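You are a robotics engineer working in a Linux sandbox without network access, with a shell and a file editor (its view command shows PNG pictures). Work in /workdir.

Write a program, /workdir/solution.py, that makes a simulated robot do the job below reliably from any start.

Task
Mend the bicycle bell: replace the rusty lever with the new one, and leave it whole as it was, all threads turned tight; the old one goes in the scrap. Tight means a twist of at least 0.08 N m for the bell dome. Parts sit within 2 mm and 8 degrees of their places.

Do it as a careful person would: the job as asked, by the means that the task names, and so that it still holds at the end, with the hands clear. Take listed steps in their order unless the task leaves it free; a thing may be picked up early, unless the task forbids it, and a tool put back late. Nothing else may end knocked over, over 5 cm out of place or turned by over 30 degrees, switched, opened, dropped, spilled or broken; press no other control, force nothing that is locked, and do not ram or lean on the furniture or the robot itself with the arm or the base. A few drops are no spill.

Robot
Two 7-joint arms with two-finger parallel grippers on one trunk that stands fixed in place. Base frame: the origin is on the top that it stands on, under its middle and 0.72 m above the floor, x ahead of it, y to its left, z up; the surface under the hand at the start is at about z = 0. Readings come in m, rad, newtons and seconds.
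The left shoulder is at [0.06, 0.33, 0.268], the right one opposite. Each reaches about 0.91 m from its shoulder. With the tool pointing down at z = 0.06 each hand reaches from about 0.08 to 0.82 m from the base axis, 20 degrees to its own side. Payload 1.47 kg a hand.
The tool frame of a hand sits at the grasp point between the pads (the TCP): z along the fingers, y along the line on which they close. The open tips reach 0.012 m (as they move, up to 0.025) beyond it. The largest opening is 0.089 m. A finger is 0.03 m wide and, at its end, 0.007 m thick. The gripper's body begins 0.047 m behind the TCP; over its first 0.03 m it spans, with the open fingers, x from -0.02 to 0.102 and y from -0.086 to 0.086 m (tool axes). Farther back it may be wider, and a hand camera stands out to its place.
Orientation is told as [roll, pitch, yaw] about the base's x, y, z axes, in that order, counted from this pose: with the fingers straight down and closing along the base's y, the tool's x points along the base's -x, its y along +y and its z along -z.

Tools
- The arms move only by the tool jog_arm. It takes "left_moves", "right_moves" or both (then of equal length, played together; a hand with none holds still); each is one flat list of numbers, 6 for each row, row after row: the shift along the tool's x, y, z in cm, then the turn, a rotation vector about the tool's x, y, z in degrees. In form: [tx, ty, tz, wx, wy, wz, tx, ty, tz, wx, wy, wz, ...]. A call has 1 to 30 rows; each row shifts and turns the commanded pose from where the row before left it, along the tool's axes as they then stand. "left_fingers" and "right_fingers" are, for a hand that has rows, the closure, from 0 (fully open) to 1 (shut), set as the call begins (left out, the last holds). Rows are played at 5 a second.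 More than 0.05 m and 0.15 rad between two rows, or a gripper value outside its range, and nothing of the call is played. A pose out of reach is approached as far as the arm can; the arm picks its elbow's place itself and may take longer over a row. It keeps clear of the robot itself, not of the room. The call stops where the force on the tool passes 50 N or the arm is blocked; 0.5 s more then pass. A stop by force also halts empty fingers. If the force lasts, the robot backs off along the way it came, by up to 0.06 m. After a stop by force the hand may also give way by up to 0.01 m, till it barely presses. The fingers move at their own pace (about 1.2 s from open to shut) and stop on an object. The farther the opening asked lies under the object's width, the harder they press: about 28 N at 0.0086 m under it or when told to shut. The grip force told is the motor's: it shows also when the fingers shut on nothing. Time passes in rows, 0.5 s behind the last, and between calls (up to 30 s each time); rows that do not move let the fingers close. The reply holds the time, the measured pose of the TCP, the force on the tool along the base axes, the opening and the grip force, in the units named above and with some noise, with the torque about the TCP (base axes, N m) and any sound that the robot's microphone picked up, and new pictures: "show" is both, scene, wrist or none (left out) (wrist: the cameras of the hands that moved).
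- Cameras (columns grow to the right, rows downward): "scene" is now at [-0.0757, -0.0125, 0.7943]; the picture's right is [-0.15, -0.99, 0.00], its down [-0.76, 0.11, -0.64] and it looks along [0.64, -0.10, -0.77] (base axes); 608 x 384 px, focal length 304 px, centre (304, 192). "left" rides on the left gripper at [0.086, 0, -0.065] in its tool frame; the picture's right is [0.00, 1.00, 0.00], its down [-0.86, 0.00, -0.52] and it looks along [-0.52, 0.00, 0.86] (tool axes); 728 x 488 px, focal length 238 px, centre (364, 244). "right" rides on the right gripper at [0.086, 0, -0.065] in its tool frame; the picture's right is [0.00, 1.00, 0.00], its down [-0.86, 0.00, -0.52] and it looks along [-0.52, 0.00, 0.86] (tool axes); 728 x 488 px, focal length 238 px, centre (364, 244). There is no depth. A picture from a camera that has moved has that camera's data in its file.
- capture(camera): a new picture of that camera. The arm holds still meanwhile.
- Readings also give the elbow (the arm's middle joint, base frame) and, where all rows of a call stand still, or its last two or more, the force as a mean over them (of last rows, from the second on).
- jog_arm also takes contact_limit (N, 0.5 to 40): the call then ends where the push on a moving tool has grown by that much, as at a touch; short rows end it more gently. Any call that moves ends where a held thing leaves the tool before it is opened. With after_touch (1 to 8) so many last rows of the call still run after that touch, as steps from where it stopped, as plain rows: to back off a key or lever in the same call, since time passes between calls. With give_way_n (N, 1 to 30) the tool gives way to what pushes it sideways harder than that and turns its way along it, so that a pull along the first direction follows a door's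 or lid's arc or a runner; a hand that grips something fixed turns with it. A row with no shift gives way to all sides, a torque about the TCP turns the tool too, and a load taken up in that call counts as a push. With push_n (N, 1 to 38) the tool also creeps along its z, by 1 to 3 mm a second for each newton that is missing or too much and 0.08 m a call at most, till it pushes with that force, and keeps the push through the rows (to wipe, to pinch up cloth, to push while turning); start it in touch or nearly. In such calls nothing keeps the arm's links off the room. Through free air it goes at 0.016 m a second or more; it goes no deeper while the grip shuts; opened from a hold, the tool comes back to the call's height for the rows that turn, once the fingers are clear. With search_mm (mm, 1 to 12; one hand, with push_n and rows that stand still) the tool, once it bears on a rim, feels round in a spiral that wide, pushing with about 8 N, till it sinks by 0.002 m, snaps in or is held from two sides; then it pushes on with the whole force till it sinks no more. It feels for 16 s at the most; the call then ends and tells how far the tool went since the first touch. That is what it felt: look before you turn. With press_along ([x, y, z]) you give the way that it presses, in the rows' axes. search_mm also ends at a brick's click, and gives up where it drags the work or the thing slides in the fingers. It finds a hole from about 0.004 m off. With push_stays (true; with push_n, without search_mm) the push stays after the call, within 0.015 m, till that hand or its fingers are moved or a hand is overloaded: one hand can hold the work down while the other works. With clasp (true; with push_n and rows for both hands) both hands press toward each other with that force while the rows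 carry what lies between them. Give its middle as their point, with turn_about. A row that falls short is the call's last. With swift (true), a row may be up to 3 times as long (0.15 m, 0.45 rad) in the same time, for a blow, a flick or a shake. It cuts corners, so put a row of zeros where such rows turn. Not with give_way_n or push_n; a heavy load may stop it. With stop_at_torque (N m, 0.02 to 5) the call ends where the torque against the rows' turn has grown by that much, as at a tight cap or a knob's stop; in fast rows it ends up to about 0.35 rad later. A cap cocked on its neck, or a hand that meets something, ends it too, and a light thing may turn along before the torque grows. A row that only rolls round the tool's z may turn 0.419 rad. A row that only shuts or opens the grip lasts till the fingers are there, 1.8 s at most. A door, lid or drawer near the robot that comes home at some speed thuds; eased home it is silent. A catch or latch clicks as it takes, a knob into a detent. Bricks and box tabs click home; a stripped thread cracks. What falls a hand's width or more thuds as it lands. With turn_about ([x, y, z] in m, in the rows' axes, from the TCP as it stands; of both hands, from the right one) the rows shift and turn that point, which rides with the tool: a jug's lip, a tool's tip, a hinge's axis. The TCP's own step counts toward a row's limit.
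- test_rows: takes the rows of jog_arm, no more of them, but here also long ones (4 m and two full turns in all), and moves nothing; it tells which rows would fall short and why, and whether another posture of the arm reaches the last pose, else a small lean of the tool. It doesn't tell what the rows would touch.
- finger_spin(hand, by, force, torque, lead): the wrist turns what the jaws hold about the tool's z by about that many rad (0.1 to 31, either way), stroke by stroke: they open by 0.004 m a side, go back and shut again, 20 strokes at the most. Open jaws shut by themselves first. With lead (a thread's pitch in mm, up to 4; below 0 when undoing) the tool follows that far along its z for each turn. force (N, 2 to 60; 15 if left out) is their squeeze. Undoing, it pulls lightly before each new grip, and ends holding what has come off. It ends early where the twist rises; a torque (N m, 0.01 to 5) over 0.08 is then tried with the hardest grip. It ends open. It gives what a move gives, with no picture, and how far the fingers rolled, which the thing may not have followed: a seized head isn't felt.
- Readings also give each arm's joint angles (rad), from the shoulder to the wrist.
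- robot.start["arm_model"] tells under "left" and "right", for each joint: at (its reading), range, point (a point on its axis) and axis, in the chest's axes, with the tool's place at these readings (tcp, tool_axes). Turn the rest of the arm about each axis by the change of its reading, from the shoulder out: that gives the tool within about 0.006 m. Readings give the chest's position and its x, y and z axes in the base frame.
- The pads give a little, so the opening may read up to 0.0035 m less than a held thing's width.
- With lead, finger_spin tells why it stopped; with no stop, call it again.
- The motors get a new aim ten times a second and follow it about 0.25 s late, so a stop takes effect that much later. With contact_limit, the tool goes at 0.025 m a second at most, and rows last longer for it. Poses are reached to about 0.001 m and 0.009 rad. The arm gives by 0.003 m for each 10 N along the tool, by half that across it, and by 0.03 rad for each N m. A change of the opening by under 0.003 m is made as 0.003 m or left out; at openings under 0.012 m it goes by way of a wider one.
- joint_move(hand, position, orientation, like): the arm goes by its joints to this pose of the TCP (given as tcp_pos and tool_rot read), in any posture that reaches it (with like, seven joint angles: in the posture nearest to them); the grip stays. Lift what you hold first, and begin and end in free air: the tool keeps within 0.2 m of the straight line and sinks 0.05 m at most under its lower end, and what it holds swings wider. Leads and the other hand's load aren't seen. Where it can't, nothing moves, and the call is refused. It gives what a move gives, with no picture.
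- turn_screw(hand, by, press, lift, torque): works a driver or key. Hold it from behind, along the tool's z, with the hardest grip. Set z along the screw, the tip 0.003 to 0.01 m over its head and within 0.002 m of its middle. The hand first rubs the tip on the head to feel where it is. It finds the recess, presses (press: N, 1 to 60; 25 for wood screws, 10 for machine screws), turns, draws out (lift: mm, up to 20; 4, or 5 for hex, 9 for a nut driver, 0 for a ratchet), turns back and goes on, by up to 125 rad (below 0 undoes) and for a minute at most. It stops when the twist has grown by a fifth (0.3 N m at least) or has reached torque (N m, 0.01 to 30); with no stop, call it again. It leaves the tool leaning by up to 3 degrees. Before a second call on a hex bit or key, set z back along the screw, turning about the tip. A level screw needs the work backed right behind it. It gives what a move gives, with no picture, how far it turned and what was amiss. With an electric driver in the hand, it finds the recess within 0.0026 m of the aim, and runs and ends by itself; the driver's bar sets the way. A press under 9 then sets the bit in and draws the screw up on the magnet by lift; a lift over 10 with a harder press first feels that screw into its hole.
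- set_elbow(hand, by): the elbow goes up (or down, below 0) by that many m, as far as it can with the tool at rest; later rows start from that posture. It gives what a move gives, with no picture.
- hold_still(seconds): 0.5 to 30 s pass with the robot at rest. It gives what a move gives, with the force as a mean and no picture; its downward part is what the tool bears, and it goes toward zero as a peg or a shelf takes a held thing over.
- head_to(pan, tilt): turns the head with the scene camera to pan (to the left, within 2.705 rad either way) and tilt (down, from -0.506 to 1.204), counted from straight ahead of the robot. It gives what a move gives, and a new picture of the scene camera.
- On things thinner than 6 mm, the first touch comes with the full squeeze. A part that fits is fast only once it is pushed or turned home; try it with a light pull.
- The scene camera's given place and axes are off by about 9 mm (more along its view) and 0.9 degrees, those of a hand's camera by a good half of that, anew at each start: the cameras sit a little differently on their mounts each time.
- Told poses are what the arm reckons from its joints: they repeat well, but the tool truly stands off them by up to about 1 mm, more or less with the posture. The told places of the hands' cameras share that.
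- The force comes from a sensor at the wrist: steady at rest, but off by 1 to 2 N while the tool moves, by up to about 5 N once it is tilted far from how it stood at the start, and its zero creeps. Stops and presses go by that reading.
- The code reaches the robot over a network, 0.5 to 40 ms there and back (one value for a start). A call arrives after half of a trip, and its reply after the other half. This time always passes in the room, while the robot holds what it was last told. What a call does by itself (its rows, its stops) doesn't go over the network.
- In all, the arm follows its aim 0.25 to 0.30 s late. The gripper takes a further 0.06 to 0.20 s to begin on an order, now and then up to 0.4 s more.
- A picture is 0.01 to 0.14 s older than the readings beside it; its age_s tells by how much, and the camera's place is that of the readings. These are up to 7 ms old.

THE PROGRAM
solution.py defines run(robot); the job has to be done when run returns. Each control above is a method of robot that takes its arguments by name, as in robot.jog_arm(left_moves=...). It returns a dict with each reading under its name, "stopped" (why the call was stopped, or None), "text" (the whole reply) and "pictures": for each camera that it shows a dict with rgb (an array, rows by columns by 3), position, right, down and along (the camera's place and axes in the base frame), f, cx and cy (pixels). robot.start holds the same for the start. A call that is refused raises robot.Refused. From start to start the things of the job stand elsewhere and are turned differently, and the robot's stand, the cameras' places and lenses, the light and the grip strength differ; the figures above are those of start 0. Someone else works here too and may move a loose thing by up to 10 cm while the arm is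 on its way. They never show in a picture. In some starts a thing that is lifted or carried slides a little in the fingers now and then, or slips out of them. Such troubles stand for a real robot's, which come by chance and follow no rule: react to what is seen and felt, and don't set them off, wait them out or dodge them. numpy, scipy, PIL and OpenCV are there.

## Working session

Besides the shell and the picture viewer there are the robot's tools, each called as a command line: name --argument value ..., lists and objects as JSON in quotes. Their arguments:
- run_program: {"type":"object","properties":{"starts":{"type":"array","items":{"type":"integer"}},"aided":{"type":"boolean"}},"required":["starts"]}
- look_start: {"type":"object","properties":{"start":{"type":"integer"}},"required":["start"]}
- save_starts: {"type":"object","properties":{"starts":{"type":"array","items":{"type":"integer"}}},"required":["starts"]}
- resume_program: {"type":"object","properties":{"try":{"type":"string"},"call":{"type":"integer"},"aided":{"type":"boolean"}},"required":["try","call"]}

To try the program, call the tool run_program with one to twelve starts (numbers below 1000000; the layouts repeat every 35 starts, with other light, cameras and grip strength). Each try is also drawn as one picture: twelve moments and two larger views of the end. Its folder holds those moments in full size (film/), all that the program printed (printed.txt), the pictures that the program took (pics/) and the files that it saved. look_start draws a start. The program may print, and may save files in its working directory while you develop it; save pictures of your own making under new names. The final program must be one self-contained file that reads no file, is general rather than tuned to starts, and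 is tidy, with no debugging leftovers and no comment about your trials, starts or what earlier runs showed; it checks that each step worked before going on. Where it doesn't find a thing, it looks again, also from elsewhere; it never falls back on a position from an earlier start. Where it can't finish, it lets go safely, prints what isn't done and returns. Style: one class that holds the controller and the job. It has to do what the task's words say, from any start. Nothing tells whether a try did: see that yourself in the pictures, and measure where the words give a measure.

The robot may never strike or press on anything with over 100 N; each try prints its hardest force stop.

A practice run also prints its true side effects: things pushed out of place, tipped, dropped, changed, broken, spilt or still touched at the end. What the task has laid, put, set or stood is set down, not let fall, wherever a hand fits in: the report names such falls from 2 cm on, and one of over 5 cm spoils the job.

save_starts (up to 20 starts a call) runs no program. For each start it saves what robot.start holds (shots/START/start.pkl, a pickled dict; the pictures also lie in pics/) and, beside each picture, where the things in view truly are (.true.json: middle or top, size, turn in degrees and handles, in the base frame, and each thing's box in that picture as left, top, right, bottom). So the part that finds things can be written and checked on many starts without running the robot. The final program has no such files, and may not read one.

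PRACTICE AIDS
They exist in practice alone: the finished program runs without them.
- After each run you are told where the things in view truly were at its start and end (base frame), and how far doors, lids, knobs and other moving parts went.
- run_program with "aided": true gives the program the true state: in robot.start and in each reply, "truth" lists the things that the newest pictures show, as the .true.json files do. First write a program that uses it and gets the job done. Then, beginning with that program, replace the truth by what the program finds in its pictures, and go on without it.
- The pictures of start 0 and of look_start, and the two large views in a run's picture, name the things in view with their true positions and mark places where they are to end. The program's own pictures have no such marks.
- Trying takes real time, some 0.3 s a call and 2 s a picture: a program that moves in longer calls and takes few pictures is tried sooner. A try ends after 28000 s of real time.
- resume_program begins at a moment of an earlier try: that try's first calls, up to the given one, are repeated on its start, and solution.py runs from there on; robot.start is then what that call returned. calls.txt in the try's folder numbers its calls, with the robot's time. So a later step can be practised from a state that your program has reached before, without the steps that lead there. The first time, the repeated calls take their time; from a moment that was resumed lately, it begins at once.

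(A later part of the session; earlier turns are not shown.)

```bash
cd /workdir; sed -n 400,800p src/d_job.py
```

```text
            return False
        self.held = inverse(self.tool()) @ place
        return True

    def measure_load(self, view):
        """Finds exactly how the load sits in the fingers."""
        if self.has_slid(view):
            raise RuntimeError(f"the {self.load} has slid in the fingers")
        solids, last = self.carried()
        spread = (3, 1, 0.3, 0.5, 4 if self.load == "striker" else 1, 1)
        fits = [fit([view], solids, last @ at(x), spread, self.bodies()) for x in (0, -3, 3)]
        place, share, _ = max(fits, key=lambda result: result[1])
        if share > 0.4:
            self.held = inverse(self.tool()) @ place

    def measure_seat(self, name, view):
        """The seat of a part as this very picture shows it."""
        others = [(RACK, self.places["stand"]), *self.bodies("stand"), self.carried()]
        place, share, _ = fit([view], BASE, self.places["stand"], (0.3, 0.3, 0, 0, 0, 0.1), others, (3, 2, 2))
        return place @ PARTS[name].seat if share > 0.5 else self.seats[name]

    # ------------------------------------------------------------ taking

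    def good_grips(self, name):
        """The grips with which the main hand can work at a part's seat."""
        shoulder, spare = self.shoulders[self.main_hand], 20 * DEG + STROKE * (name == "dome")
        targets = [(grip, self.seats[name] @ grip.tool) for grip in fitting_grips(name)]
        grips = [grip for grip, target in targets if arm_points(shoulder, target) is not None
                 and spare < to_polar(shoulder, target)[3] < 2 * np.pi - spare]
        if not grips:
            raise RuntimeError(f"the seat of the {name} is out of reach")
        return grips

    def has_missed(self, target):
        ways = [difference(target, miss) for miss in self.misses]
        return any(np.linalg.norm(way[:3]) < 3 * MM and np.linalg.norm(way[3:]) < 10 * DEG for way in ways)

    def close_on(self, name, grip):
        """Goes down over a part and grips it."""
        target = self.places[name] @ grip.tool
        self.slide(shift(z=0.03) @ target, opening=grip.opening)
        if not self.slide(target, 5 * MM, contact_limit=4) or self.tool()[2, 3] < target[2, 3] + 1.5 * MM:
            self.stay(opening=max(grip.width - SQUEEZE, 0))
            if abs(self.width() - grip.width) < 3 * MM:
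                return
        self.misses.append(target)
        raise RuntimeError(f"the fingers did not get hold of the {name}")

    def take_up(self, name, grip):
        """Notes the gripped part as the load, centred between the fingers."""
        self.load, self.grip = name, grip
        self.held = inverse(self.tool()) @ self.places.pop(name)
        self.held[1, 3] = inverse(grip.tool)[1, 3]
        self.seated.discard(name)

    def pick(self, name, grips, turns=(np.eye(4),)):
        """Picks a loose part up with the first grip that gets at it, turned by one of the turns. Tells if one does."""
        for spin, grip in product(turns, grips):
            target = self.places[name] @ spin @ grip.tool
            if not self.has_missed(target) and self.go(target, grip.opening, HOVER, name):
                self.places[name] = self.places[name] @ spin
                if not self.confirm(name):
                    raise RuntimeError(f"the {name} is not where it was")
                self.close_on(name, grip)
                self.take_up(name, grip)
                self.rise(LIFT)
                return True
        return False

    def reach_seat(self, name):
        """Brings the open fingers over a part in the bell and measures how that is turned. Returns the grip."""
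        for grip in sorted(self.good_grips(name), key=lambda grip: self.has_missed(self.places[name] @ grip.tool)):
            if self.go(shift(z=HOVER) @ self.places[name] @ grip.tool, grip.opening):
                if not self.confirm(name):
                    raise RuntimeError(f"the {name} is not seen in the bell")
                return grip
        raise RuntimeError(f"the hand does not get at the {name}")

    def lift_out(self, name):
        grip = self.reach_seat(name)
        self.close_on(name, grip)
        if name == "dome":
            self.unscrew(grip)
        self.take_up(name, grip)
        if self.rise(LIFT, 5 * MM, contact_limit=10):
            raise RuntimeError(f"the {name} does not come off")

    def fetch(self, name):
        """Moves a part that lies awkwardly to a handy spot, and as far upright as one grip allows."""
        grips = loose_grips(name, self.places[name])
        if not self.pick(name, grips):
            self.use(HANDS[self.main_hand == "left"])
            self.calibrate(self.look_round(self.places["stand"], HIGH), (0.5, 0.5, 0.5, 0, 0, 0))
            if not self.pick(name, grips):
                raise RuntimeError(f"neither hand gets at the {name}")
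        self.lay_down()
        if self.hand != self.main_hand:
            self.use(self.main_hand)

    def take(self, name):
        """Gets a part into the main hand, with a grip that fits it into the bell."""
        for _ in range(8):
            self.find_lost()
            if name in self.seated:
                self.lift_out(name)
                return
            if tilt_of(self.places[name]) < 8 * DEG and self.pick(name, self.good_grips(name), spins(name)):
                return
            self.fetch(name)
        raise RuntimeError(f"the {name} cannot be stood upright")

    # ------------------------------------------------------------ putting down

    def let_go(self, place):
        """Opens the fingers, notes where the load stays, and draws the hand back."""
        name, self.load = self.load, None
        self.places[name] = place
        self.stay(opening=self.grip.opening)
        self.rise(0.01, 5 * MM)
        self.rise(HOVER - 0.01)

    def leave_on(self, level):
        """Lets go of the load where it touches a level, and looks whether it stands there."""
        name, place = self.load, self.tool() @ self.held
        if tilt_of(place) < 30 * DEG:
            self.let_go(shift(*place[:2, 3], level) @ turn(z=yaw_of(place)))
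            self.confirm(name)
        else:
            self.let_go(place)
            self.lose(name)

    def resting(self, spot, twist, *lean):
        """The tool pose with this twist and lean that rests the load on a spot."""
        tool, solids = from_polar(self.shoulders[self.hand], *self.polar(spot)[:2], 0, twist, *lean), SHAPES[self.load]
        lowest = min(bottom_of(solids, tool @ self.held), apply(tool, hand_points(self.grip.width))[:, 2].min())
        return pose(spot[:3, 3] - [*middle_of(solids, tool @ self.held)[:2, 3], lowest]) @ tool

    def twists(self, across=False):
        """Twists of the hand, all round or only those at which it pitches across the arm's plane; the nearest first."""
        now = self.polar(self.tool())[3]
        twists = [90 * DEG, 270 * DEG] if across else (now + np.arange(8) * 45 * DEG) % (2 * np.pi)
        return sorted(twists, key=lambda twist: abs(twist - now))

    def free_spots(self):
        """Places on the bare table with room around them, the handiest first."""
        room = cv2.distanceTransform(self.bare.astype(np.uint8), cv2.DIST_L2, 5) * CELL
        spots = CELLS[::2, ::2][room[::2, ::2] > 0.06]
        for name, place in self.places.items():
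            spots = spots[np.linalg.norm(spots - place[:2, 3], axis=1) > (0.14 if name == "tray" else 0.085)]
        cost = np.linalg.norm(spots - self.places["stand"][:2, 3], axis=1)
        for hand in {self.hand, self.main_hand}:
            radius = np.linalg.norm(spots - self.shoulders[hand][:2], axis=1)
            cost += 3 * np.abs(radius - np.clip(radius, 0.28, 0.62))
        return [shift(*spot, self.level) for spot in spots[np.argsort(cost)]]

    def reach_spot(self):
        """Brings the load over a free spot, as upright as may be and handy for the next grip. Returns spot and pose.

        The hand leans far only across the arm's plane, where the wrist has the most room.
        """
        best, good = setting_pitch(self.load, self.held, self.grip.width)[0], self.good_grips(self.load)[0].tool
        for pitch, spot in product((best, 0.8 * best, 0.5 * best, 0.0), self.free_spots()[:240:3]):
            across = abs(pitch) > 20 * DEG or tilt_of(DOWN @ turn(y=pitch) @ self.held) > 20 * DEG
            for twist in self.twists(across):
                target = self.resting(spot, twist, 0, pitch)
                place = target @ self.held
                handy = 40 * DEG < to_polar(self.shoulders[self.main_hand], place @ good)[3] < 320 * DEG
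                if (handy or tilt_of(place) > 20 * DEG) and self.go(target, None, LIFT):
                    return spot, target
        raise RuntimeError(f"there is no free spot for the {self.load}")

    def lay_down(self):
        """Sets the load down on the table."""
        for attempt in range(8):
            spot, target = self.reach_spot()
            view = self.look()
            if attempt < 4 and self.has_slid(view):
                continue
            if attempt > 3 or not is_littered(view, spot, [self.carried()]):
                if self.touch_down(target, 5 * MM, 6 * MM) < 5 * MM:
                    self.leave_on(self.level)
                    return
                self.rise(LIFT)
            self.bare[np.linalg.norm(CELLS - spot[:2, 3], axis=-1) < 0.02] = False
        raise RuntimeError(f"the {self.load} was not set down")

    # ------------------------------------------------------------ the thread

    def wind_back(self, grip, angle):
        """Lets go of the dome and turns the hand to the start of a stroke."""
        start = self.seats["dome"] @ turn(z=angle) @ grip.tool
        self.spin(wrap(yaw_of(start) - yaw_of(self.tool())), opening=grip.opening)
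        if np.linalg.norm(difference(self.tool(), start)[:3]) > 0.7 * MM:
            self.slide(start)

    def stroke(self, grip, angle, step=22.5 * DEG, **options):
        """Grips the dome and turns it. Tells whether the robot stopped on the way."""
        stopped = self.spin(angle, step, opening=grip.width - SQUEEZE, **options)
        if abs(self.width() - grip.width) > 3 * MM:
            raise RuntimeError("the fingers do not hold the dome")
        return stopped

    def unscrew(self, grip):
        """Turns the dome stroke by stroke till a light pull lifts it."""
        for count in range(40):
            self.wind_back(grip, -STROKE)
            self.stroke(grip, 2 * STROKE)
            if not self.rise(4 * MM, 1.1 * MM, contact_limit=2.5):
                self.places["dome"] = self.tool() @ inverse(grip.tool) @ turn(z=(2 * count + 1) * STROKE)
                return
        raise RuntimeError("the dome does not come off")

    def screw_on(self, grip):
        """Turns the dome down its thread till it is tight."""
        for count in range(30):
            self.wind_back(grip, STROKE)
            press = {} if count else {"push_n": 3}
            if self.stroke(grip, -2 * STROKE, 7.5 * DEG, stop_at_torque=0.06, **press) and self.tighten(grip):
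                return
        raise RuntimeError("the dome does not get tight")

    def tighten(self, grip):
        """Turns the dome on in small steps till the torque is well over what is asked. Tells whether it got there."""
        self.wind_back(grip, STROKE)
        rest = [self.torque()]
        for _ in range(2):
            self.stay()
            rest.append(self.torque())
        torques = [0.0]
        for _ in range(25):
            self.stroke(grip, -2 * DEG, 2 * DEG)
            torques.append(self.torque() - np.mean(rest))
            if np.mean(torques[-2:]) > TIGHT:
                return True
        return False

    # ------------------------------------------------------------ the steps of the job

    def set_aside(self, name):
        """Takes a part out of the bell and stands it on the table."""
        if not self.stands(name):
            self.take(name)
            self.lay_down()
        if not self.stands(name):
            raise RuntimeError(f"the {name} does not stand where it was put")

    def reach_tray(self):
        """Brings the load over the tray, with the hand leaning out if that is far. Returns the pose that rests it there."""
        spot = self.places["tray"] @ shift(z=TRAY_FLOOR)
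        pitch = setting_pitch(self.load, self.held, self.grip.width)[0]
        for lean, extra, twist in product((0, 15, 25, 35, 45), (pitch, 0.0), self.twists()):
            target = self.resting(spot, twist, *apply(turn(z=-twist), (0, -lean * DEG, 0))[:2] + [0, extra])
            if self.go(target, None, HOVER):
                return target
        raise RuntimeError("the hand does not reach the tray")

    def scrap(self, name):
        """Sets a part down in the tray."""
        if name in self.seated or not self.pick(name, loose_grips(name, self.places[name])):
            if self.in_tray(name):
                return
            self.take(name)
        target, before = self.reach_tray(), self.places["tray"]
        if not self.confirm("tray"):
            raise RuntimeError("the tray is not where it was")
        if self.touch_down(pose(self.places["tray"][:3, 3] - before[:3, 3]) @ target, 6 * MM, 6 * MM) > 12 * MM:
            raise RuntimeError(f"the {name} met something over the tray")
        self.rise(1.5 * MM)
        self.leave_on(self.level + TRAY_FLOOR)
        self.find_lost()
        if not self.in_tray(name):
            raise RuntimeError(f"the {name} is not in the tray")

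    def slip_on(self, name, seat):
        """Lowers the load over its pin till it sits."""
        target = seat @ inverse(self.held)
        down = (inverse(target)[:3, :3] @ [0, 0, -1]).tolist()
        self.slide(shift(z=PARTS[name].pin + 5 * MM) @ target, 5 * MM)
        self.slide(shift(z=-1 * MM) @ target, 1 * MM, contact_limit=1.5)
        for feel, slack in ((False, 1.3 * MM), (False, 2.5 * MM), (True, 1.3 * MM), (False, 2.5 * MM)):
            height = self.tool()[2, 3] - target[2, 3]
            if feel and height > PARTS[name].pin - 3 * MM:
                self.stay(5, push_n=5, search_mm=3, press_along=down)
            else:
                self.stay(min(8 + int(max(height, 0) / 1.3 / MM), 30), push_n=4, give_way_n=1, press_along=down)
            if self.tool()[2, 3] - target[2, 3] < (4 * MM if name == "dome" else slack):
                if distance(self.tool() @ self.held, seat) < 4 * MM:
                    return
                break
        raise RuntimeError(f"the {name} does not go onto its pin")

    def bring_in(self, name):
        """Takes a part and lowers it into its seat, where it stays in the fingers."""
        self.take(name)
        self.measure_load(self.look())
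        if not self.go(shift(z=LIFT) @ self.seats[name] @ inverse(self.held)):
            raise RuntimeError(f"the hand does not get the {name} to the bell")
        view = self.look()
        self.measure_load(view)
        self.slip_on(name, self.measure_seat(name, view))

    def leave_in_seat(self, name):
        self.seated.add(name)
        self.let_go(self.seats[name])
        if not self.confirm(name):
            raise RuntimeError(f"the {name} is not seen in its seat")

    def install(self, name):
        """Puts a part on its pin, unless it is all the way down on that already."""
        if name not in self.seated or self.places[name][2, 3] > self.seats[name][2, 3] + MM:
            self.bring_in(name)
            self.leave_in_seat(name)

    def straighten(self, name):
        """Checks how a part in the bell is turned, and turns it to its place if it is off."""
        self.install(name)
        for _ in range(3):
            grip = self.reach_seat(name)
            if abs(difference(self.seats[name], self.places[name])[5]) < 3 * DEG:
                return
            self.close_on(name, grip)
            self.take_up(name, grip)
            self.jog(self.rows(line(self.tool(), self.seats[name] @ inverse(self.held), 1 * MM, 0.03)))
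            self.leave_in_seat(name)
        raise RuntimeError(f"the {name} does not stay straight")

    def screw_down(self, name):
        """Puts the dome on, turns it tight, and feels that it sits as low as it did at first."""
        self.bring_in(name)
        self.load, self.places[name] = None, self.seats[name]
        self.seated.add(name)
        self.screw_on(self.grip)
        self.stay(opening=self.grip.opening)
        self.rise(HOVER)
        if self.feel_dome() > 1.3 * MM:
            raise RuntimeError("the dome sits too high")

    # ------------------------------------------------------------ the job, and its mishaps

    def withdraw(self):
        """Draws the hand up out of what it was doing. Tells whether it was held back."""
        if not self.load:
            self.stay(opening=min(self.width() + PLAY, WIDEST))
        height = np.clip(self.level + 0.16 - self.tool()[2, 3], 0, LIFT if self.load else HOVER)
        return self.rise(height, 5 * MM, contact_limit=10)

    def recover(self, name):
        """Empties the hand after a mishap with a part, and stops trusting in where that is."""
        if not self.load:
            self.lose(name)
        if self.withdraw() and self.load:
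            self.let_go(self.tool() @ self.held)
            self.lose(name)
        if self.load:
            self.lay_down()
        if "stand" in self.places:
            self.use(self.main_hand)

    def persist(self, step, *names):
        """Does a step, after each mishap anew. Tells whether it worked in the end."""
        for attempt in range(ATTEMPTS):
            try:
                if attempt:
                    self.recover(names[0])
                if step != self.survey:
                    self.find_lost()
                step(*names)
                return True
            except (RuntimeError, ValueError, self.robot.Refused) as mishap:
                print(f"Mishap: {mishap}.")
        return False

    def give_up(self):
        """Sets down what the hand holds, right where it is, and takes the hand away."""
        try:
            if self.load:
                self.touch_down(shift(z=self.level - bottom_of(*self.carried())) @ self.tool(), 6 * MM, 6 * MM)
                self.let_go(self.tool() @ self.held)
            self.withdraw()
        except (RuntimeError, self.robot.Refused) as mishap:
            print(f"Mishap: {mishap}.")

    def mend(self):
        steps = [("find the bell, the {} and the {}", self.survey, "tray", "new lever"),
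                 *(("take the {} off", self.set_aside, name) for name in ("dome", "striker", "gear")),
                 ("put the {} in the scrap", self.scrap, "rusty lever"),
                 *(("fit the {}", self.install, name) for name in ("new lever", "gear", "striker")),
                 ("set the {} straight", self.straighten, "striker"),
                 ("screw the {} on tight", self.screw_down, "dome"),
                 ("set the {} straight", self.straighten, "new lever")]
        for index, (_, step, *names) in enumerate(steps):
            if not self.persist(step, *names):
                self.give_up()
                print("Not done:", "; ".join(text.format(*names) for text, _, *names in steps[index:]))
                return
        self.rise(0.1)
        print("The bell is mended and the rusty lever is in the scrap.")


def run(robot):
    BellMender(robot).mend()
```

```bash
cd /workdir; cat src/b_vision.py; cat dev/x_slip.py dev/debug.py dev/hl.sh dev/lg.sh dev/stub.py dev/vw.py build.sh
```

```text
# ---------------------------------------------------------------- pictures

COLOURS = {"table": (155, 190, 165), "red": (160, 45, 45), "gold": (180, 135, 25), "blue": (35, 85, 190),
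           "rust": (140, 72, 45), "cream": (215, 212, 195), "steel": (150, 152, 160), "chrome": (150, 150, 155),
           "black": (35, 35, 38), "hole": (5, 5, 5)}
PALETTE = list(COLOURS)
RGB = np.array(list(COLOURS.values()), float)


def colour_masks(rgb):
    """For each colour of the palette, the pixels that may show it."""
    smooth = cv2.GaussianBlur(rgb, (0, 0), 0.7)
    hue, saturation, value = cv2.split(cv2.cvtColor(smooth, cv2.COLOR_RGB2HSV))
    green = 1 - smooth[..., 0] / np.maximum(smooth[..., 1], 1)
    table = (hue > 70) & (hue < 185) & (saturation > 0.04) & (saturation < 0.45) & (value > 50)
    table &= green > 0.4 * (np.percentile(green[table], 85) if table.any() else 0)
    vivid = (saturation > 0.4) & (value > 35)
    hue = (hue + 30) % 360 - 30
    return np.stack([table,
                     vivid & (hue < 11),
                     vivid & (hue > 28) & (hue < 62),
                     vivid & (hue > 205) & (hue < 250) & (value > 60),
                     vivid & (hue > 7) & (hue < 32),
                     ~table & ~vivid & (value > 110),
                     ~table & ~vivid,
                     ~table,
                     ~table & (value < 100),
                     value >= 0])


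def camera_of(picture):
    axes = np.array([picture["right"], picture["down"], picture["along"]], float).T
    return pose(picture["position"], Rotation.from_matrix(axes).as_matrix())


def view_of(picture, carrier=np.eye(4), mount=None, covers=()):
    """A picture with its camera, which sits on a carrier or else where it is told to be.

    covers are bodies in front of the lens whose edges are not to be trusted.
    """
    rgb = np.asarray(picture["rgb"], np.float32)
    return SimpleNamespace(rgb=rgb, masks=colour_masks(rgb), carrier=carrier, covers=list(covers),
                           camera=camera_of(picture) if mount is None else carrier @ mount, focal=picture["f"],
                           centre=np.array([picture["cx"], picture["cy"]]) - 0.5, size=np.array(rgb.shape[1::-1]))


def project(view, points, camera=None):
    local = apply(inverse(view.camera if camera is None else camera), points)
    return local[..., :2] / np.maximum(local[..., 2:], 1e-3) * view.focal + view.centre


def rays_of(view, pixels):
    flat = (np.asarray(pixels, float) - view.centre) / view.focal
    rays = np.concatenate([flat, np.ones_like(flat[..., :1])], -1) @ view.camera[:3, :3].T
    return rays / np.linalg.norm(rays, axis=-1, keepdims=True)


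def on_level(view, pixel, height):
    """Where a pixel's ray meets a level; far off if it does not look down."""
    ray, origin = rays_of(view, pixel), view.camera[:3, 3]
    return origin + ray * (height - origin[2]) / min(ray[2], -1e-3)


def inside(view, pixels):
    return ((pixels >= 2) & (pixels < view.size - 3)).all(-1)


def shows(view, colour, points):
    """Whether the picture has the colour at each of the points."""
    pixels = project(view, points)
    column, row = np.moveaxis(np.clip(pixels.round(), 0, view.size - 1).astype(int), -1, 0)
    return inside(view, pixels) & view.masks[PALETTE.index(colour), row, column]


def paint(view, bodies, corner, size, step=1):
    """The colours that the bodies give a window of the picture; 0 where none of them is."""
    canvas = np.zeros(tuple(size[::-1]), np.uint8)
    pieces = [(apply(place, piece.corners), piece.colour) for solids, place in bodies for piece in solids]
    for corners, colour in sorted(pieces, key=lambda piece: piece[0][:, 2].max()):
        pixels = np.clip((project(view, corners) - corner) / step, -4000, 4000)
        cv2.fillConvexPoly(canvas, cv2.convexHull((pixels * 8).astype(np.int32)), PALETTE.index(colour), shift=3)
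    return canvas


def overlay(view, masks, solids, place):
    """Slides a body's likeness over the picture: how well it agrees at best, and by what shift in pixels.

    masks are the picture's colours, but the first tells where it shows what is known to be there.
    """
    pixels = project(view, apply(place, corners_of(solids)))
    extent = np.ptp(pixels, axis=0)
    step = int(np.ceil(extent.max() / 48))
    play = int(extent.max() / step / 2) + 2
    corner = np.floor(pixels.min(0)).astype(int) - 5 * step
    size = (extent / step).astype(int) + 11
    likeness = paint(view, [(solids, place)], corner, size, step)
    body = (likeness > 0).astype(np.uint8)
    ring = cv2.dilate(body, np.ones((7, 7))) - cv2.dilate(body, np.ones((3, 3)))
    columns, rows = (corner[k] + step * np.arange(-play, size[k] + play) for k in (0, 1))
    window = masks[:, np.clip(rows, 0, view.size[1] - 1)[:, None], np.clip(columns, 0, view.size[0] - 1)]
    window &= inside(view, np.stack(np.meshgrid(columns, rows), -1))

    def count(index, template):
        return cv2.matchTemplate(window[index].astype(np.float32), template.astype(np.float32), cv2.TM_CCORR)

    within = sum(count(index, likeness == index) for index in np.unique(likeness)[1:]) / body.sum()
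    scores = within * count(0, ring) / ring.sum()
    row, column = np.unravel_index(scores.argmax(), scores.shape)
    return scores[row, column], (np.array([column, row]) - play) * step


def sightings(view, solids, poses, others, near, radius):
    """Where a body may stand, by its colours: (score, pose) pairs, the best first.

    poses are those to try, apart from their place on the table; it is looked for within the
    radius about the point near.
    """
    known = paint(view, [*others, *view.covers], (0, 0), view.size)
    explained = (known > 0) & np.take_along_axis(view.masks, known[None], 0)[0]
    masks = view.masks & ~explained
    masks[0] |= explained
    key = view.masks[PALETTE.index(solids[0].colour)]
    taken = cv2.dilate((key & explained).astype(np.uint8), np.ones((3, 3)))
    _, _, stats, middles = cv2.connectedComponentsWithStats((key & (taken == 0)).astype(np.uint8))
    centre = solids[0].corners.mean(0)
    sides = np.sort(np.ptp(solids[0].corners, axis=0))
    span = np.ptp(corners_of(solids), axis=0).max()
    blobs = []
    for area, middle in zip(stats[1:, cv2.CC_STAT_AREA], middles[1:]):
        point = on_level(view, middle, apply(poses[0], centre)[2])
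        scale = view.focal / np.linalg.norm(point - view.camera[:3, 3])
        if (np.linalg.norm(point[:2] - near[:2]) < radius + span / 2
                and max(0.12 * sides[1] * sides[2] * scale ** 2, 4) < area < 3 * (span * scale) ** 2):
            blobs.append((-area / scale ** 2, *middle))
    found = []
    for _, *middle in sorted(blobs)[:6]:
        tries = []
        for stance in poses:
            spot = apply(stance, centre)
            score, offset = overlay(view, masks, solids, pose(on_level(view, middle, spot[2]) - spot) @ stance)
            tries.append((score, pose(on_level(view, middle + offset, spot[2]) - spot) @ stance))
        found += sorted(tries, key=lambda pair: -pair[0])[:1]
    return sorted(found, key=lambda pair: -pair[0])


def cast(view, pixels, bodies):
    """The distance and the colour of the first solid that each pixel shows."""
    rays = rays_of(view, pixels)
    depth, colour = np.full(len(rays), np.inf), np.zeros(len(rays), int)
    for solids, place in bodies:
        origin, local = apply(inverse(place), view.camera[:3, 3]), rays @ place[:3, :3]
        for piece in solids:
            reach = entry(piece, origin, local)
            colour[reach < depth] = PALETTE.index(piece.colour)
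            depth = np.minimum(depth, reach)
    return depth, colour


def outline(view, solids, place, others):
    """The visible colour edges of a body: points in its frame, their normals, and the colours on both sides."""
    points, normals, inner = [], [], []
    for piece in solids:
        pixels = project(view, apply(place, piece.corners))
        ring = cv2.convexHull(pixels.astype(np.float32), returnPoints=False)[:, 0]
        ring = np.append(ring, ring[0])
        sides = np.diff(pixels[ring], axis=0)
        run = np.append(0, np.cumsum(np.linalg.norm(sides, axis=1)))
        stops = np.arange(1, run[-1], max(2, run[-1] / 200))
        side = sides[np.searchsorted(run, stops, "right") - 1]
        points.append(np.stack([np.interp(stops, run, axis) for axis in piece.corners[ring].T], 1))
        normals.append(side[:, ::-1] * [1, -1] / np.linalg.norm(side, axis=1, keepdims=True))
        inner.append(np.full(len(stops), PALETTE.index(piece.colour)))
    points, normals, inner = (np.concatenate(column) for column in (points, normals, inner))
    world = apply(place, points)
    pixels = project(view, world)
    bodies = [(solids, place), *others, *view.covers]
    outer = cast(view, pixels + 1.5 * normals, bodies)[1]
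    keep = inside(view, pixels) & (outer != inner) & (cast(view, pixels - 1.5 * normals, bodies)[1] == inner)
    keep &= cast(view, pixels, bodies)[0] > np.linalg.norm(world - view.camera[:3, 3], axis=1) - 1.5 * MM
    for side in (-3, 3):
        keep &= np.isinf(cast(view, pixels + side * normals, view.covers)[0])
    return points[keep], normals[keep], inner[keep], outer[keep]


def edge_strength(view, spots, normals, change):
    """How much the picture changes across each spot in the way that the change of colour expects."""
    def sample(offset):
        grid = np.ascontiguousarray(spots + offset, np.float32)
        return cv2.remap(view.rgb, grid, None, cv2.INTER_LINEAR, borderMode=cv2.BORDER_REPLICATE)

    across, along = 0.75 * normals[:, None], 0.6 * normals[:, None, ::-1] * [1, -1]
    step = sum(sample(side + across) - sample(side - across) for side in (along, -along)) / 2
    lighter = change.mean(1, keepdims=True)
    tint = change - lighter
    vivid = np.linalg.norm(tint, axis=1, keepdims=True)
    light = np.where(np.abs(lighter) > 70, step.mean(2) * np.sign(lighter), np.abs(step.mean(2)))
    return np.einsum("nkc,nc->nk", step, tint / np.maximum(vivid, 20)) + light * np.where(vivid > 60, 0.25, 0.8)


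def match(view, solids, place, others, reach):
    """Pairs a body's edges with those of the picture: points, normals, pixels and weights."""
    points, normals, inner, outer = outline(view, solids, place, others)
    if not len(points):
        return points, normals, normals, np.zeros(0)
    pixels = project(view, apply(place, points))
    offsets = np.arange(-reach, reach + 0.1, 0.5)
    spots = pixels[:, None] + offsets[:, None] * normals[:, None]
    strength = edge_strength(view, spots, normals, RGB[outer] - RGB[inner])
    found = (strength * np.exp(-0.5 * (offsets / reach) ** 2)).argmax(1)
    best = np.clip(found, 1, len(offsets) - 2)
    before, peak, after = (strength[np.arange(len(best)), best + k] for k in (-1, 0, 1))
    fraction = np.clip((after - before) / np.maximum(2 * (2 * peak - before - after), 1e-3), -1, 1)
    weight = np.clip((peak - 4) / 25, 0, 1) * (found == best)
    return points, normals, pixels + (offsets[best] + 0.5 * fraction)[:, None] * normals, weight


def fit(views, solids, place, spread, others=(), reaches=(5, 3, 2, 2), axes=None, mount=None, guesses=None):
    """Moves a body till its edges lie on those of the pictures.

    spread tells how far it may shift (mm) and turn (degrees) in the given axes, else in its own. With a
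    mount, that of the camera is fitted too. guesses tell where each picture by itself shows the body.
    Returns the pose, the share of the outline that was found, and the mount.
    """
    spread = np.array([*spread, 4, 4, 4, 0.6, 0.6, 0.6]) * np.tile(np.repeat([MM, DEG], 3), 2)
    free = np.diag(spread)[(spread > 0) & (np.arange(12) < (6 if mount is None else 12))]
    numbers, share = np.zeros(len(free)), 0.0
    axes = place if axes is None else axes
    local = inverse(axes) @ place

    def poses(values):
        change = values @ free
        return axes @ nudge(change[:6]) @ local, None if mount is None else mount @ nudge(change[6:])

    def misses(values, matches):
        body, seat = poses(values)
        return np.concatenate([
            ((project(view, apply(body, points), None if mount is None else view.carrier @ seat) - pixels) * normals).sum(1)
            for view, (points, normals, pixels, _) in zip(views, matches)])

    for reach in reaches:
        bodies, guesses = guesses or [poses(numbers)[0]] * len(views), None
        matches = [match(view, solids, body, others, reach) for view, body in zip(views, bodies)]
        trust = np.concatenate([pairs[3] for pairs in matches])
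        if len(trust) < 10:
            return place, 0.0, mount
        for _ in range(4):
            miss = misses(numbers, matches)
            slopes = np.stack([(misses(numbers + 0.01 * unit, matches) - miss) / 0.01 for unit in np.eye(len(free))], 1)
            weighted = slopes.T * trust / (1 + (miss / (0.3 * reach)) ** 2)
            numbers = numbers - np.linalg.solve(weighted @ slopes + np.eye(len(free)), weighted @ miss + numbers)
        share = np.mean((trust > 0.15) & (np.abs(misses(numbers, matches)) < 1.0))
        if mount is not None:
            for view in views:
                view.camera = view.carrier @ poses(numbers)[1]
    return poses(numbers)[0], share, poses(numbers)[1]


def recognise(views, solids, rests, levels, others, near, guesses=()):
    """How a body lies near a point, from pictures of several sides: how well that fits, and its pose.

    rests are the directions in it that may point up, levels the heights on which it may lie. That it
    leans or hangs on something is believed only if it fits clearly better.
    """
    guesses, results = list(guesses), [(0.0, None)]
    for up, level in product(rests, levels):
        poses = stances(solids, up, level)
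        found = [pair for view in views for pair in sightings(view, solids, poses, others, near, 0.04)]
        guesses += [place for score, place in sorted(found, key=lambda pair: -pair[0])[:2] if score > 0.25]
    for place in guesses:
        for spread, doubt in (((5, 5, 0, 0, 0, 10), 0.0), ((5, 5, 3, 10, 10, 10), 0.1)):
            place, share, _ = fit(views, solids, place, spread, others, (8, 5, 3, 2, 2), middle_of(solids, place))
            if bottom_of(solids, place) > min(levels) - 2.5 * MM:
                results.append((share - doubt, place))
    return max(results, key=lambda result: result[0])

# ---- dev: make the hand lose its load at some random moments
F = SimpleNamespace(rng=None, plan={}, count={})
_follow = BellMender.follow
def follow(self, path, opening):
    if F.rng is None:
        F.rng = np.random.default_rng(int(self.robot.start['pictures']['scene']['rgb'].astype('int64').sum()) + SEED)
        carries = [('dome', 0), ('striker', 0), ('gear', 0), ('rusty lever', 0), ('new lever', 0), ('gear', 1), ('striker', 1), ('dome', 1)]
        F.plan = {carries[i] for i in F.rng.choice(8, DROPS, replace=False)}; log('PLAN', F.plan)
    key = (self.load, int(self.load != 'new lever' and 'new lever' in self.seated))
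    if self.load and key in F.plan:
        F.plan.discard(key); k = int(F.rng.integers(1, len(path))) if len(path) > 1 else 1
        _follow(self, path[:k], opening)
        name, self.load = self.load, None
        log('INJECT', name, P(self.tool() @ self.held)); print('INJECT', name)
        self.jog(self.rows(path[k:k + 2] or [self.tool()]), opening=self.grip.opening + .005)
        self.stay(2); self.load = name
        self.stay(opening=max(self.grip.width - SQUEEZE, 0))
    _follow(self, path, opening)
BellMender.follow = follow
SEED, DROPS = 1, 3


# ======== dev only
import pickle, time, traceback, functools
LOG = open('log.txt', 'w', buffering=1)
G = SimpleNamespace(truth={}, n=0, calls=0, depth=0, me=None, t=0, quiet=False)
def log(*a): print('%4d %6.1f' % (G.calls, G.t), ' ' * G.depth, *a, file=LOG)
def P(m):
    if m is None: return 'None'
    r = Rotation.from_matrix(m[:3, :3]); tilt = np.degrees(np.arccos(np.clip(abs(m[2, 2]), -1, 1)))
    return '(%.1f %.1f %.1f y%.1f t%.1f)' % (*(m[:3, 3] * 1000), np.degrees(yaw_of(m if m[2, 2] > 0 else m @ DOWN)), tilt)
def N(v): return '[' + ' '.join('%.1f' % x for x in np.array(v) * np.repeat([1000, 1 / DEG], 3)) + ']'
TN = {'dome': 'bell dome', 'gear': 'double gear', 'tray': 'scrap', 'stand': 'bell dome'}
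def TR(name):
    t = G.truth.get(TN.get(name, name))
    return '' if t is None else 'TRUE %s y%s t%s' % (t.get('centre'), t['yaw'], t.get('tilt'))
def ELB(o, h):
    a = arm_points(G.me.shoulders[h], pose(o[h + '_tcp_pos'], Rotation.from_euler('xyz', o[h + '_tool_rot']).as_matrix()) @ DOWN)
    return -1 if a is None else 1000 * np.linalg.norm(a[7] - o[h + '_elbow'])
class Spy:
    def __init__(s, r): s.r = r; s.start = r.start; s.Refused = r.Refused; s.note(r.start)
    def note(s, o):
        for t in (o.get('truth') or []) if not isinstance(o.get('truth'), dict) else o['truth'].get('things', []): s.one(t)
    def one(s, t):
        n = t['name']
        if n == 'leaflet' and t['yaw'] == 180 or 'centre' not in t: return
        o = G.truth.get(n); G.truth[n] = t; m = G.me
        if o and m and n != TN.get(m.load, m.load):
            d = np.linalg.norm(np.subtract(o['centre'], t['centre'])); a = abs(wrap(o['yaw'] - t['yaw'], 360))
            if (d > .0025 or a > 2.5 or abs(o['tilt'] - t['tilt']) > 3) and not (n == 'bell dome' and d < .004): log('  MOVED', n, o['centre'], o['yaw'], o['tilt'], '->', t['centre'], t['yaw'], t['tilt'])
    def __getattr__(s, k):
        def f(**a):
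            G.calls += 1
            try: o = getattr(s.r, k)(**a)
            except s.r.Refused as e: log('REFUSED', k, e); raise
            s.note(o); G.t = o.get('time', G.t); h = G.me.hand
            if k == 'test_rows':
                if 'every row is in reach' not in o['text']: log('  ~', o['text'][:200].replace('\n', ' '))
            elif k not in ('capture', 'head_to'):
                extra = [x.replace('the force on the tool', 'F') for x in o['text'].split('\n') if not x.startswith(('left', 'right', 'time', 'chest', 'head'))]
                n = len(a.get(h + '_moves', [])) // 6
                log('  .', h[0], k[:5], n, {x: (round(y, 2) if isinstance(y, float) else y) for x, y in a.items() if not x.endswith('moves') and x not in ('press_along', 'like', 'position', 'orientation', 'hand')} or '',
                    P(pose(o[h + '_tcp_pos'], Rotation.from_euler('xyz', o[h + '_tool_rot']).as_matrix())), 'F', np.round(o[h + '_ft_force'], 1), 'Tz', o[h + '_ft_torque'][2], 'w%.1f' % (o[h + '_grip_width'] * 1000), 'el %.0f' % ELB(o, h), (' '.join(extra))[:230], TR(G.me.load) if G.me.load else '')
            return o
        return f
_fit = fit
NOM = pose((.086, 0, -.065), Rotation.from_matrix(np.array([[0, 1, 0], [-.857, 0, -.515], [-.515, 0, .857]]).T).as_matrix())
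def fit(views, solids, place, spread, *a, **k):
    o = _fit(views, solids, place, spread, *a, **k); mount = k.get('mount')
    if len(views) == 1 and any(solids is SHAPES[n] for n in ('bell', 'stand')) or G.quiet: return o
    name = [n for n, s in SHAPES.items() if s is solids] or ['base']
    log('  fit', name[0], 'v%d' % getattr(views[-1], 'n', -1), 'share %.2f' % o[1], P(o[0]), 'moved', N(difference(place, o[0])), '' if mount is None else 'mount ' + N(difference(NOM, o[2])), TR(name[0]))
    return o
_recognise = recognise
def recognise(views, solids, *a, **k):
    G.quiet = True
    try: o = _recognise(views, solids, *a, **k)
    finally: G.quiet = False
    log('  recognise', [v.n for v in views], '%.2f' % o[0], P(o[1])); return o
_clues = BellMender.clues
def clues(self, name, *a):
    o = _clues(self, name, *a); u = []
    for c in o:
        if all(distance(c[1], x[1]) > .04 for x in u): u.append(c)
    log('  clues', name, *['%.2f%s' % (c[0], P(c[1])) for c in u[:3]], TR(name)); return o
BellMender.clues = clues
_litter = is_littered
def is_littered(*a):
    o = _litter(*a)
    if o: log('  LITTERED')
    return o
_look = BellMender.look
def look(self):
    v = _look(self); v.n = G.n; G.n += 1
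    cv2.imwrite('v%03d.jpg' % v.n, v.rgb[..., ::-1].astype("uint8"), [cv2.IMWRITE_JPEG_QUALITY, 97, cv2.IMWRITE_JPEG_SAMPLING_FACTOR, cv2.IMWRITE_JPEG_SAMPLING_FACTOR_444])
    pickle.dump(dict(carrier=v.carrier, mount=self.mounts[self.hand], elbow=self.state[self.hand + '_elbow'], camera=v.camera, focal=v.focal, centre=v.centre, tool=self.tool(), width=self.width(), places=dict(self.places), load=self.load, held=self.held, truth=dict(G.truth), level=self.level, hand=self.hand, seated=set(self.seated)), open('v%03d.pkl' % v.n, 'wb'))
    log('  look v%d' % v.n); return v
BellMender.look = look
def traced(name):
    f = getattr(BellMender, name)
    @functools.wraps(f)
    def g(self, *a, **k):
        log(name.upper(), *[x for x in a if isinstance(x, (str, float, int))]); G.depth += 1
        try:
            h0 = self.held
            o = f(self, *a, **k)
            if name == 'has_slid' and o: log('slid by', N(difference(h0, self.held)), TR(self.load))
            if name == 'inspect' and o: log('is at', P(self.places[a[0]]), 'tilt %.0f' % (tilt_of(self.places[a[0]]) / DEG), 'mid', P(middle_of(SHAPES[a[0]], self.places[a[0]])), a[0] in self.seated, TR(a[0]))
            if isinstance(o, (bool, float, np.bool_, np.floating)): log('->', name, o)
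            if name == 'survey':
                for n, p in self.places.items(): log('place', n, P(p), TR(n))
            if name == 'slip_on': log('seat error', N(difference(a[1], self.tool() @ self.held)))
            if name == 'measure_load': log('held vs grip', N(difference(inverse(self.grip.tool), self.held)))
            return o
        except RuntimeError as e: log('RAISE', name, e); raise
        finally: G.depth -= 1
    setattr(BellMender, name, g)
for _n in 'survey find_bell use feel_dome locate search inspect confirm has_slid measure_load close_on let_go pick lay_down reach_spot reach_tray fetch take reach_seat unscrew screw_on tighten slip_on install straighten set_aside scrap screw_down recover give_up look_with_head'.split():
    if hasattr(BellMender, _n): traced(_n)
_init = BellMender.__init__
def init(self, robot): G.me = self; _init(self, robot)
BellMender.__init__ = init
_run = run
def run(robot):
    t0 = time.time()
    try: _run(Spy(robot))
    except Exception as e: log('CRASH', traceback.format_exc()); print('CRASH', repr(e))
    log('END real %.0f s cpu %.0f' % (time.time() - t0, time.process_time()))
#!/bin/sh
# hl.sh RUNDIR FROM TO [WIDTH] : high-level log (search / righting)
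awk -v a=$2 -v b=$3 '$1>=a && $1<=b' /workdir/runs/$1/log.txt | grep -E "INJECT|RAISE|clues|recognise|is at|FETCH|slid by|LITTER|MOVED|CRASH|END|grip is|set with" | grep -v "MOVED leaflet.*-135\|RAISE \(take\|set_aside\|install\|scrap\|screw_down\|lay_down\|pick\|fetch\) " | sed -E "s/  */ /g; s/^ ?([0-9]+) [0-9.]+/\1/; s/\.[0-9]\b//g; s/, /,/g" | cut -c1-${4:-150}
#!/bin/sh
# lg.sh RUNDIR FROM TO [WIDTH] : condensed log
awk -v a=$2 -v b=$3 '$1>=a && $1<=b' /workdir/runs/$1/log.txt | grep -v 'MOVED leaflet.*-135' | sed -E "s/right joints allow[^]]*\]//; s/  */ /g; s/(right|left)_fingers/f/; s/contact_limit/cl/; s/stop_at_torque/sat/; s/ jog_a//; s/'//g; s/stopped in row/STOP/; s/\((right|left) hand\)//; s/: F changed by as much.*got//; s/ el -?[0-9]+ / /; s/\[ /[/; s/ \]/]/" | cut -c1-${4:-170}
exec(open('/workdir/dev/vw.py').read()); exec(open('/workdir/src/d_job.py').read())
class Stub:
    Refused=KeyError
    def __init__(s): s.start=pickle.load(open(sorted(glob.glob('/workdir/shots/*/start.pkl'))[0],'rb')); s.tests=0
    def test_rows(s,**k): s.tests+=1; return {'text':'every row is in reach'}
def mender(v):
    m=BellMender(Stub()); m.hand=m.main_hand=v.hand; m.places=dict(v.places); m.seated=set(v.seated); m.level=v.level
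    m.seats={n:v.places['stand']@p.seat for n,p in PARTS.items()}; m.state=dict(m.state); m.bare[:]=True
    def put(T,w=None):
        m.state[m.hand+'_tcp_pos']=T[:3,3]; m.state[m.hand+'_tool_rot']=Rotation.from_matrix((T@DOWN)[:3,:3]).as_euler('xyz')
        if w is not None: m.state[m.hand+'_grip_width']=w
    put(v.tool,v.width); m.put=put; m.follow=lambda path,o: put(path[-1],o)
    return m
import sys, pickle, glob, os
src=''.join(open('/workdir/src/%s.py'%n).read() for n in ('a_geometry','b_vision','c_robot'))
exec(src, globals())
def loadv(run, n):
    d=glob.glob('/workdir/runs/%s'%run)[0]
    k=pickle.load(open('%s/v%03d.pkl'%(d,n),'rb')); rgb=cv2.imread('%s/v%03d.jpg'%(d,n))[...,::-1].astype(np.float32).copy()
    fingers=[solid('black',c) for c in finger_corners(k['width'],slack=1.0)]
    v=SimpleNamespace(rgb=rgb,masks=colour_masks(rgb),covers=[(fingers,k['tool'])] if k.get('tool') is not None else [],size=np.array(rgb.shape[1::-1]),n=n,**k)
    return v
def bodies(v, without=None): return [(SHAPES[n],p) for n,p in v.places.items() if n not in (without,'leaflet')]
def draw(v,items,s=6,pad=14,others=(),lines=True,box_=None):
    A=[]; P=[]
    for so,T in items:
        P.append(project(v,apply(T,corners_of(so))))
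        if lines: A.append(project(v,apply(T,outline(v,so,T,list(others))[0])))
    P=np.concatenate(P); x0,y0=np.maximum(P.min(0)-pad,0).astype(int); x1,y1=(P.max(0)+pad).astype(int)
    if box_ is not None: x0,y0,x1,y1=box_
    im=cv2.resize(v.rgb[y0:y1,x0:x1,::-1].astype('uint8'),None,fx=s,fy=s,interpolation=cv2.INTER_CUBIC)
    for a in A:
        for x,y in (a-[x0,y0]+.5)*s-.5: cv2.circle(im,(int(round(x)),int(round(y))),1,(255,0,255),-1)
    return im
def tile(L,cols,w,h,out):
    o=[]
    for i in L:
        k=min(w/i.shape[1],h/i.shape[0]); i=cv2.resize(i,None,fx=k,fy=k,interpolation=cv2.INTER_AREA if k<1 else cv2.INTER_CUBIC)[:h,:w]; o.append(cv2.copyMakeBorder(i,0,h-i.shape[0],0,w-i.shape[1],0))
    while len(o)%cols: o.append(o[0]*0)
    cv2.imwrite(out,np.vstack([np.hstack(o[k:k+cols]) for k in range(0,len(o),cols)]))
def P(m):
    tilt=np.degrees(np.arccos(np.clip(abs(m[2,2]),-1,1)))
    return '(%.1f %.1f %.1f y%.1f t%.1f)'%(*(m[:3,3]*1000),np.degrees(yaw_of(m if m[2,2]>0 else m@DOWN)),tilt)
def N(v): return '['+' '.join('%5.1f'%x for x in np.array(v)*np.repeat([1000,1/DEG],3))+']'
M0=nudge(np.array([4.06,2.35,-1.61,.458,.089,.382])*np.repeat([MM,DEG],3))
def loadold(f,h='right'):
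    k=pickle.load(open(f'/workdir/runs/{f}.pkl','rb')); l=k['last']
    tool=pose(l[h+'_tcp_pos'],Rotation.from_euler('xyz',l[h+'_tool_rot']).as_matrix())@DOWN
    v=view_of(k['pic'],tool,inverse(tool)@camera_of(k['pic'])@M0,[([solid('black',c) for c in finger_corners(l[h+'_grip_width'],slack=1.0)],tool)]); v.tool=tool; v.n=f; return v
#!/bin/sh
cd /workdir; cat src/a_geometry.py src/b_vision.py src/c_robot.py src/d_job.py > solution.py
[ "$1" = dev ] && cat dev/debug.py >> solution.py
[ -n "$2" ] && cat "$2" >> solution.py
python3 -m pyflakes solution.py 2>/dev/null; python3 -c "import ast;ast.parse(open('solution.py').read())"; wc -l solution.py
```

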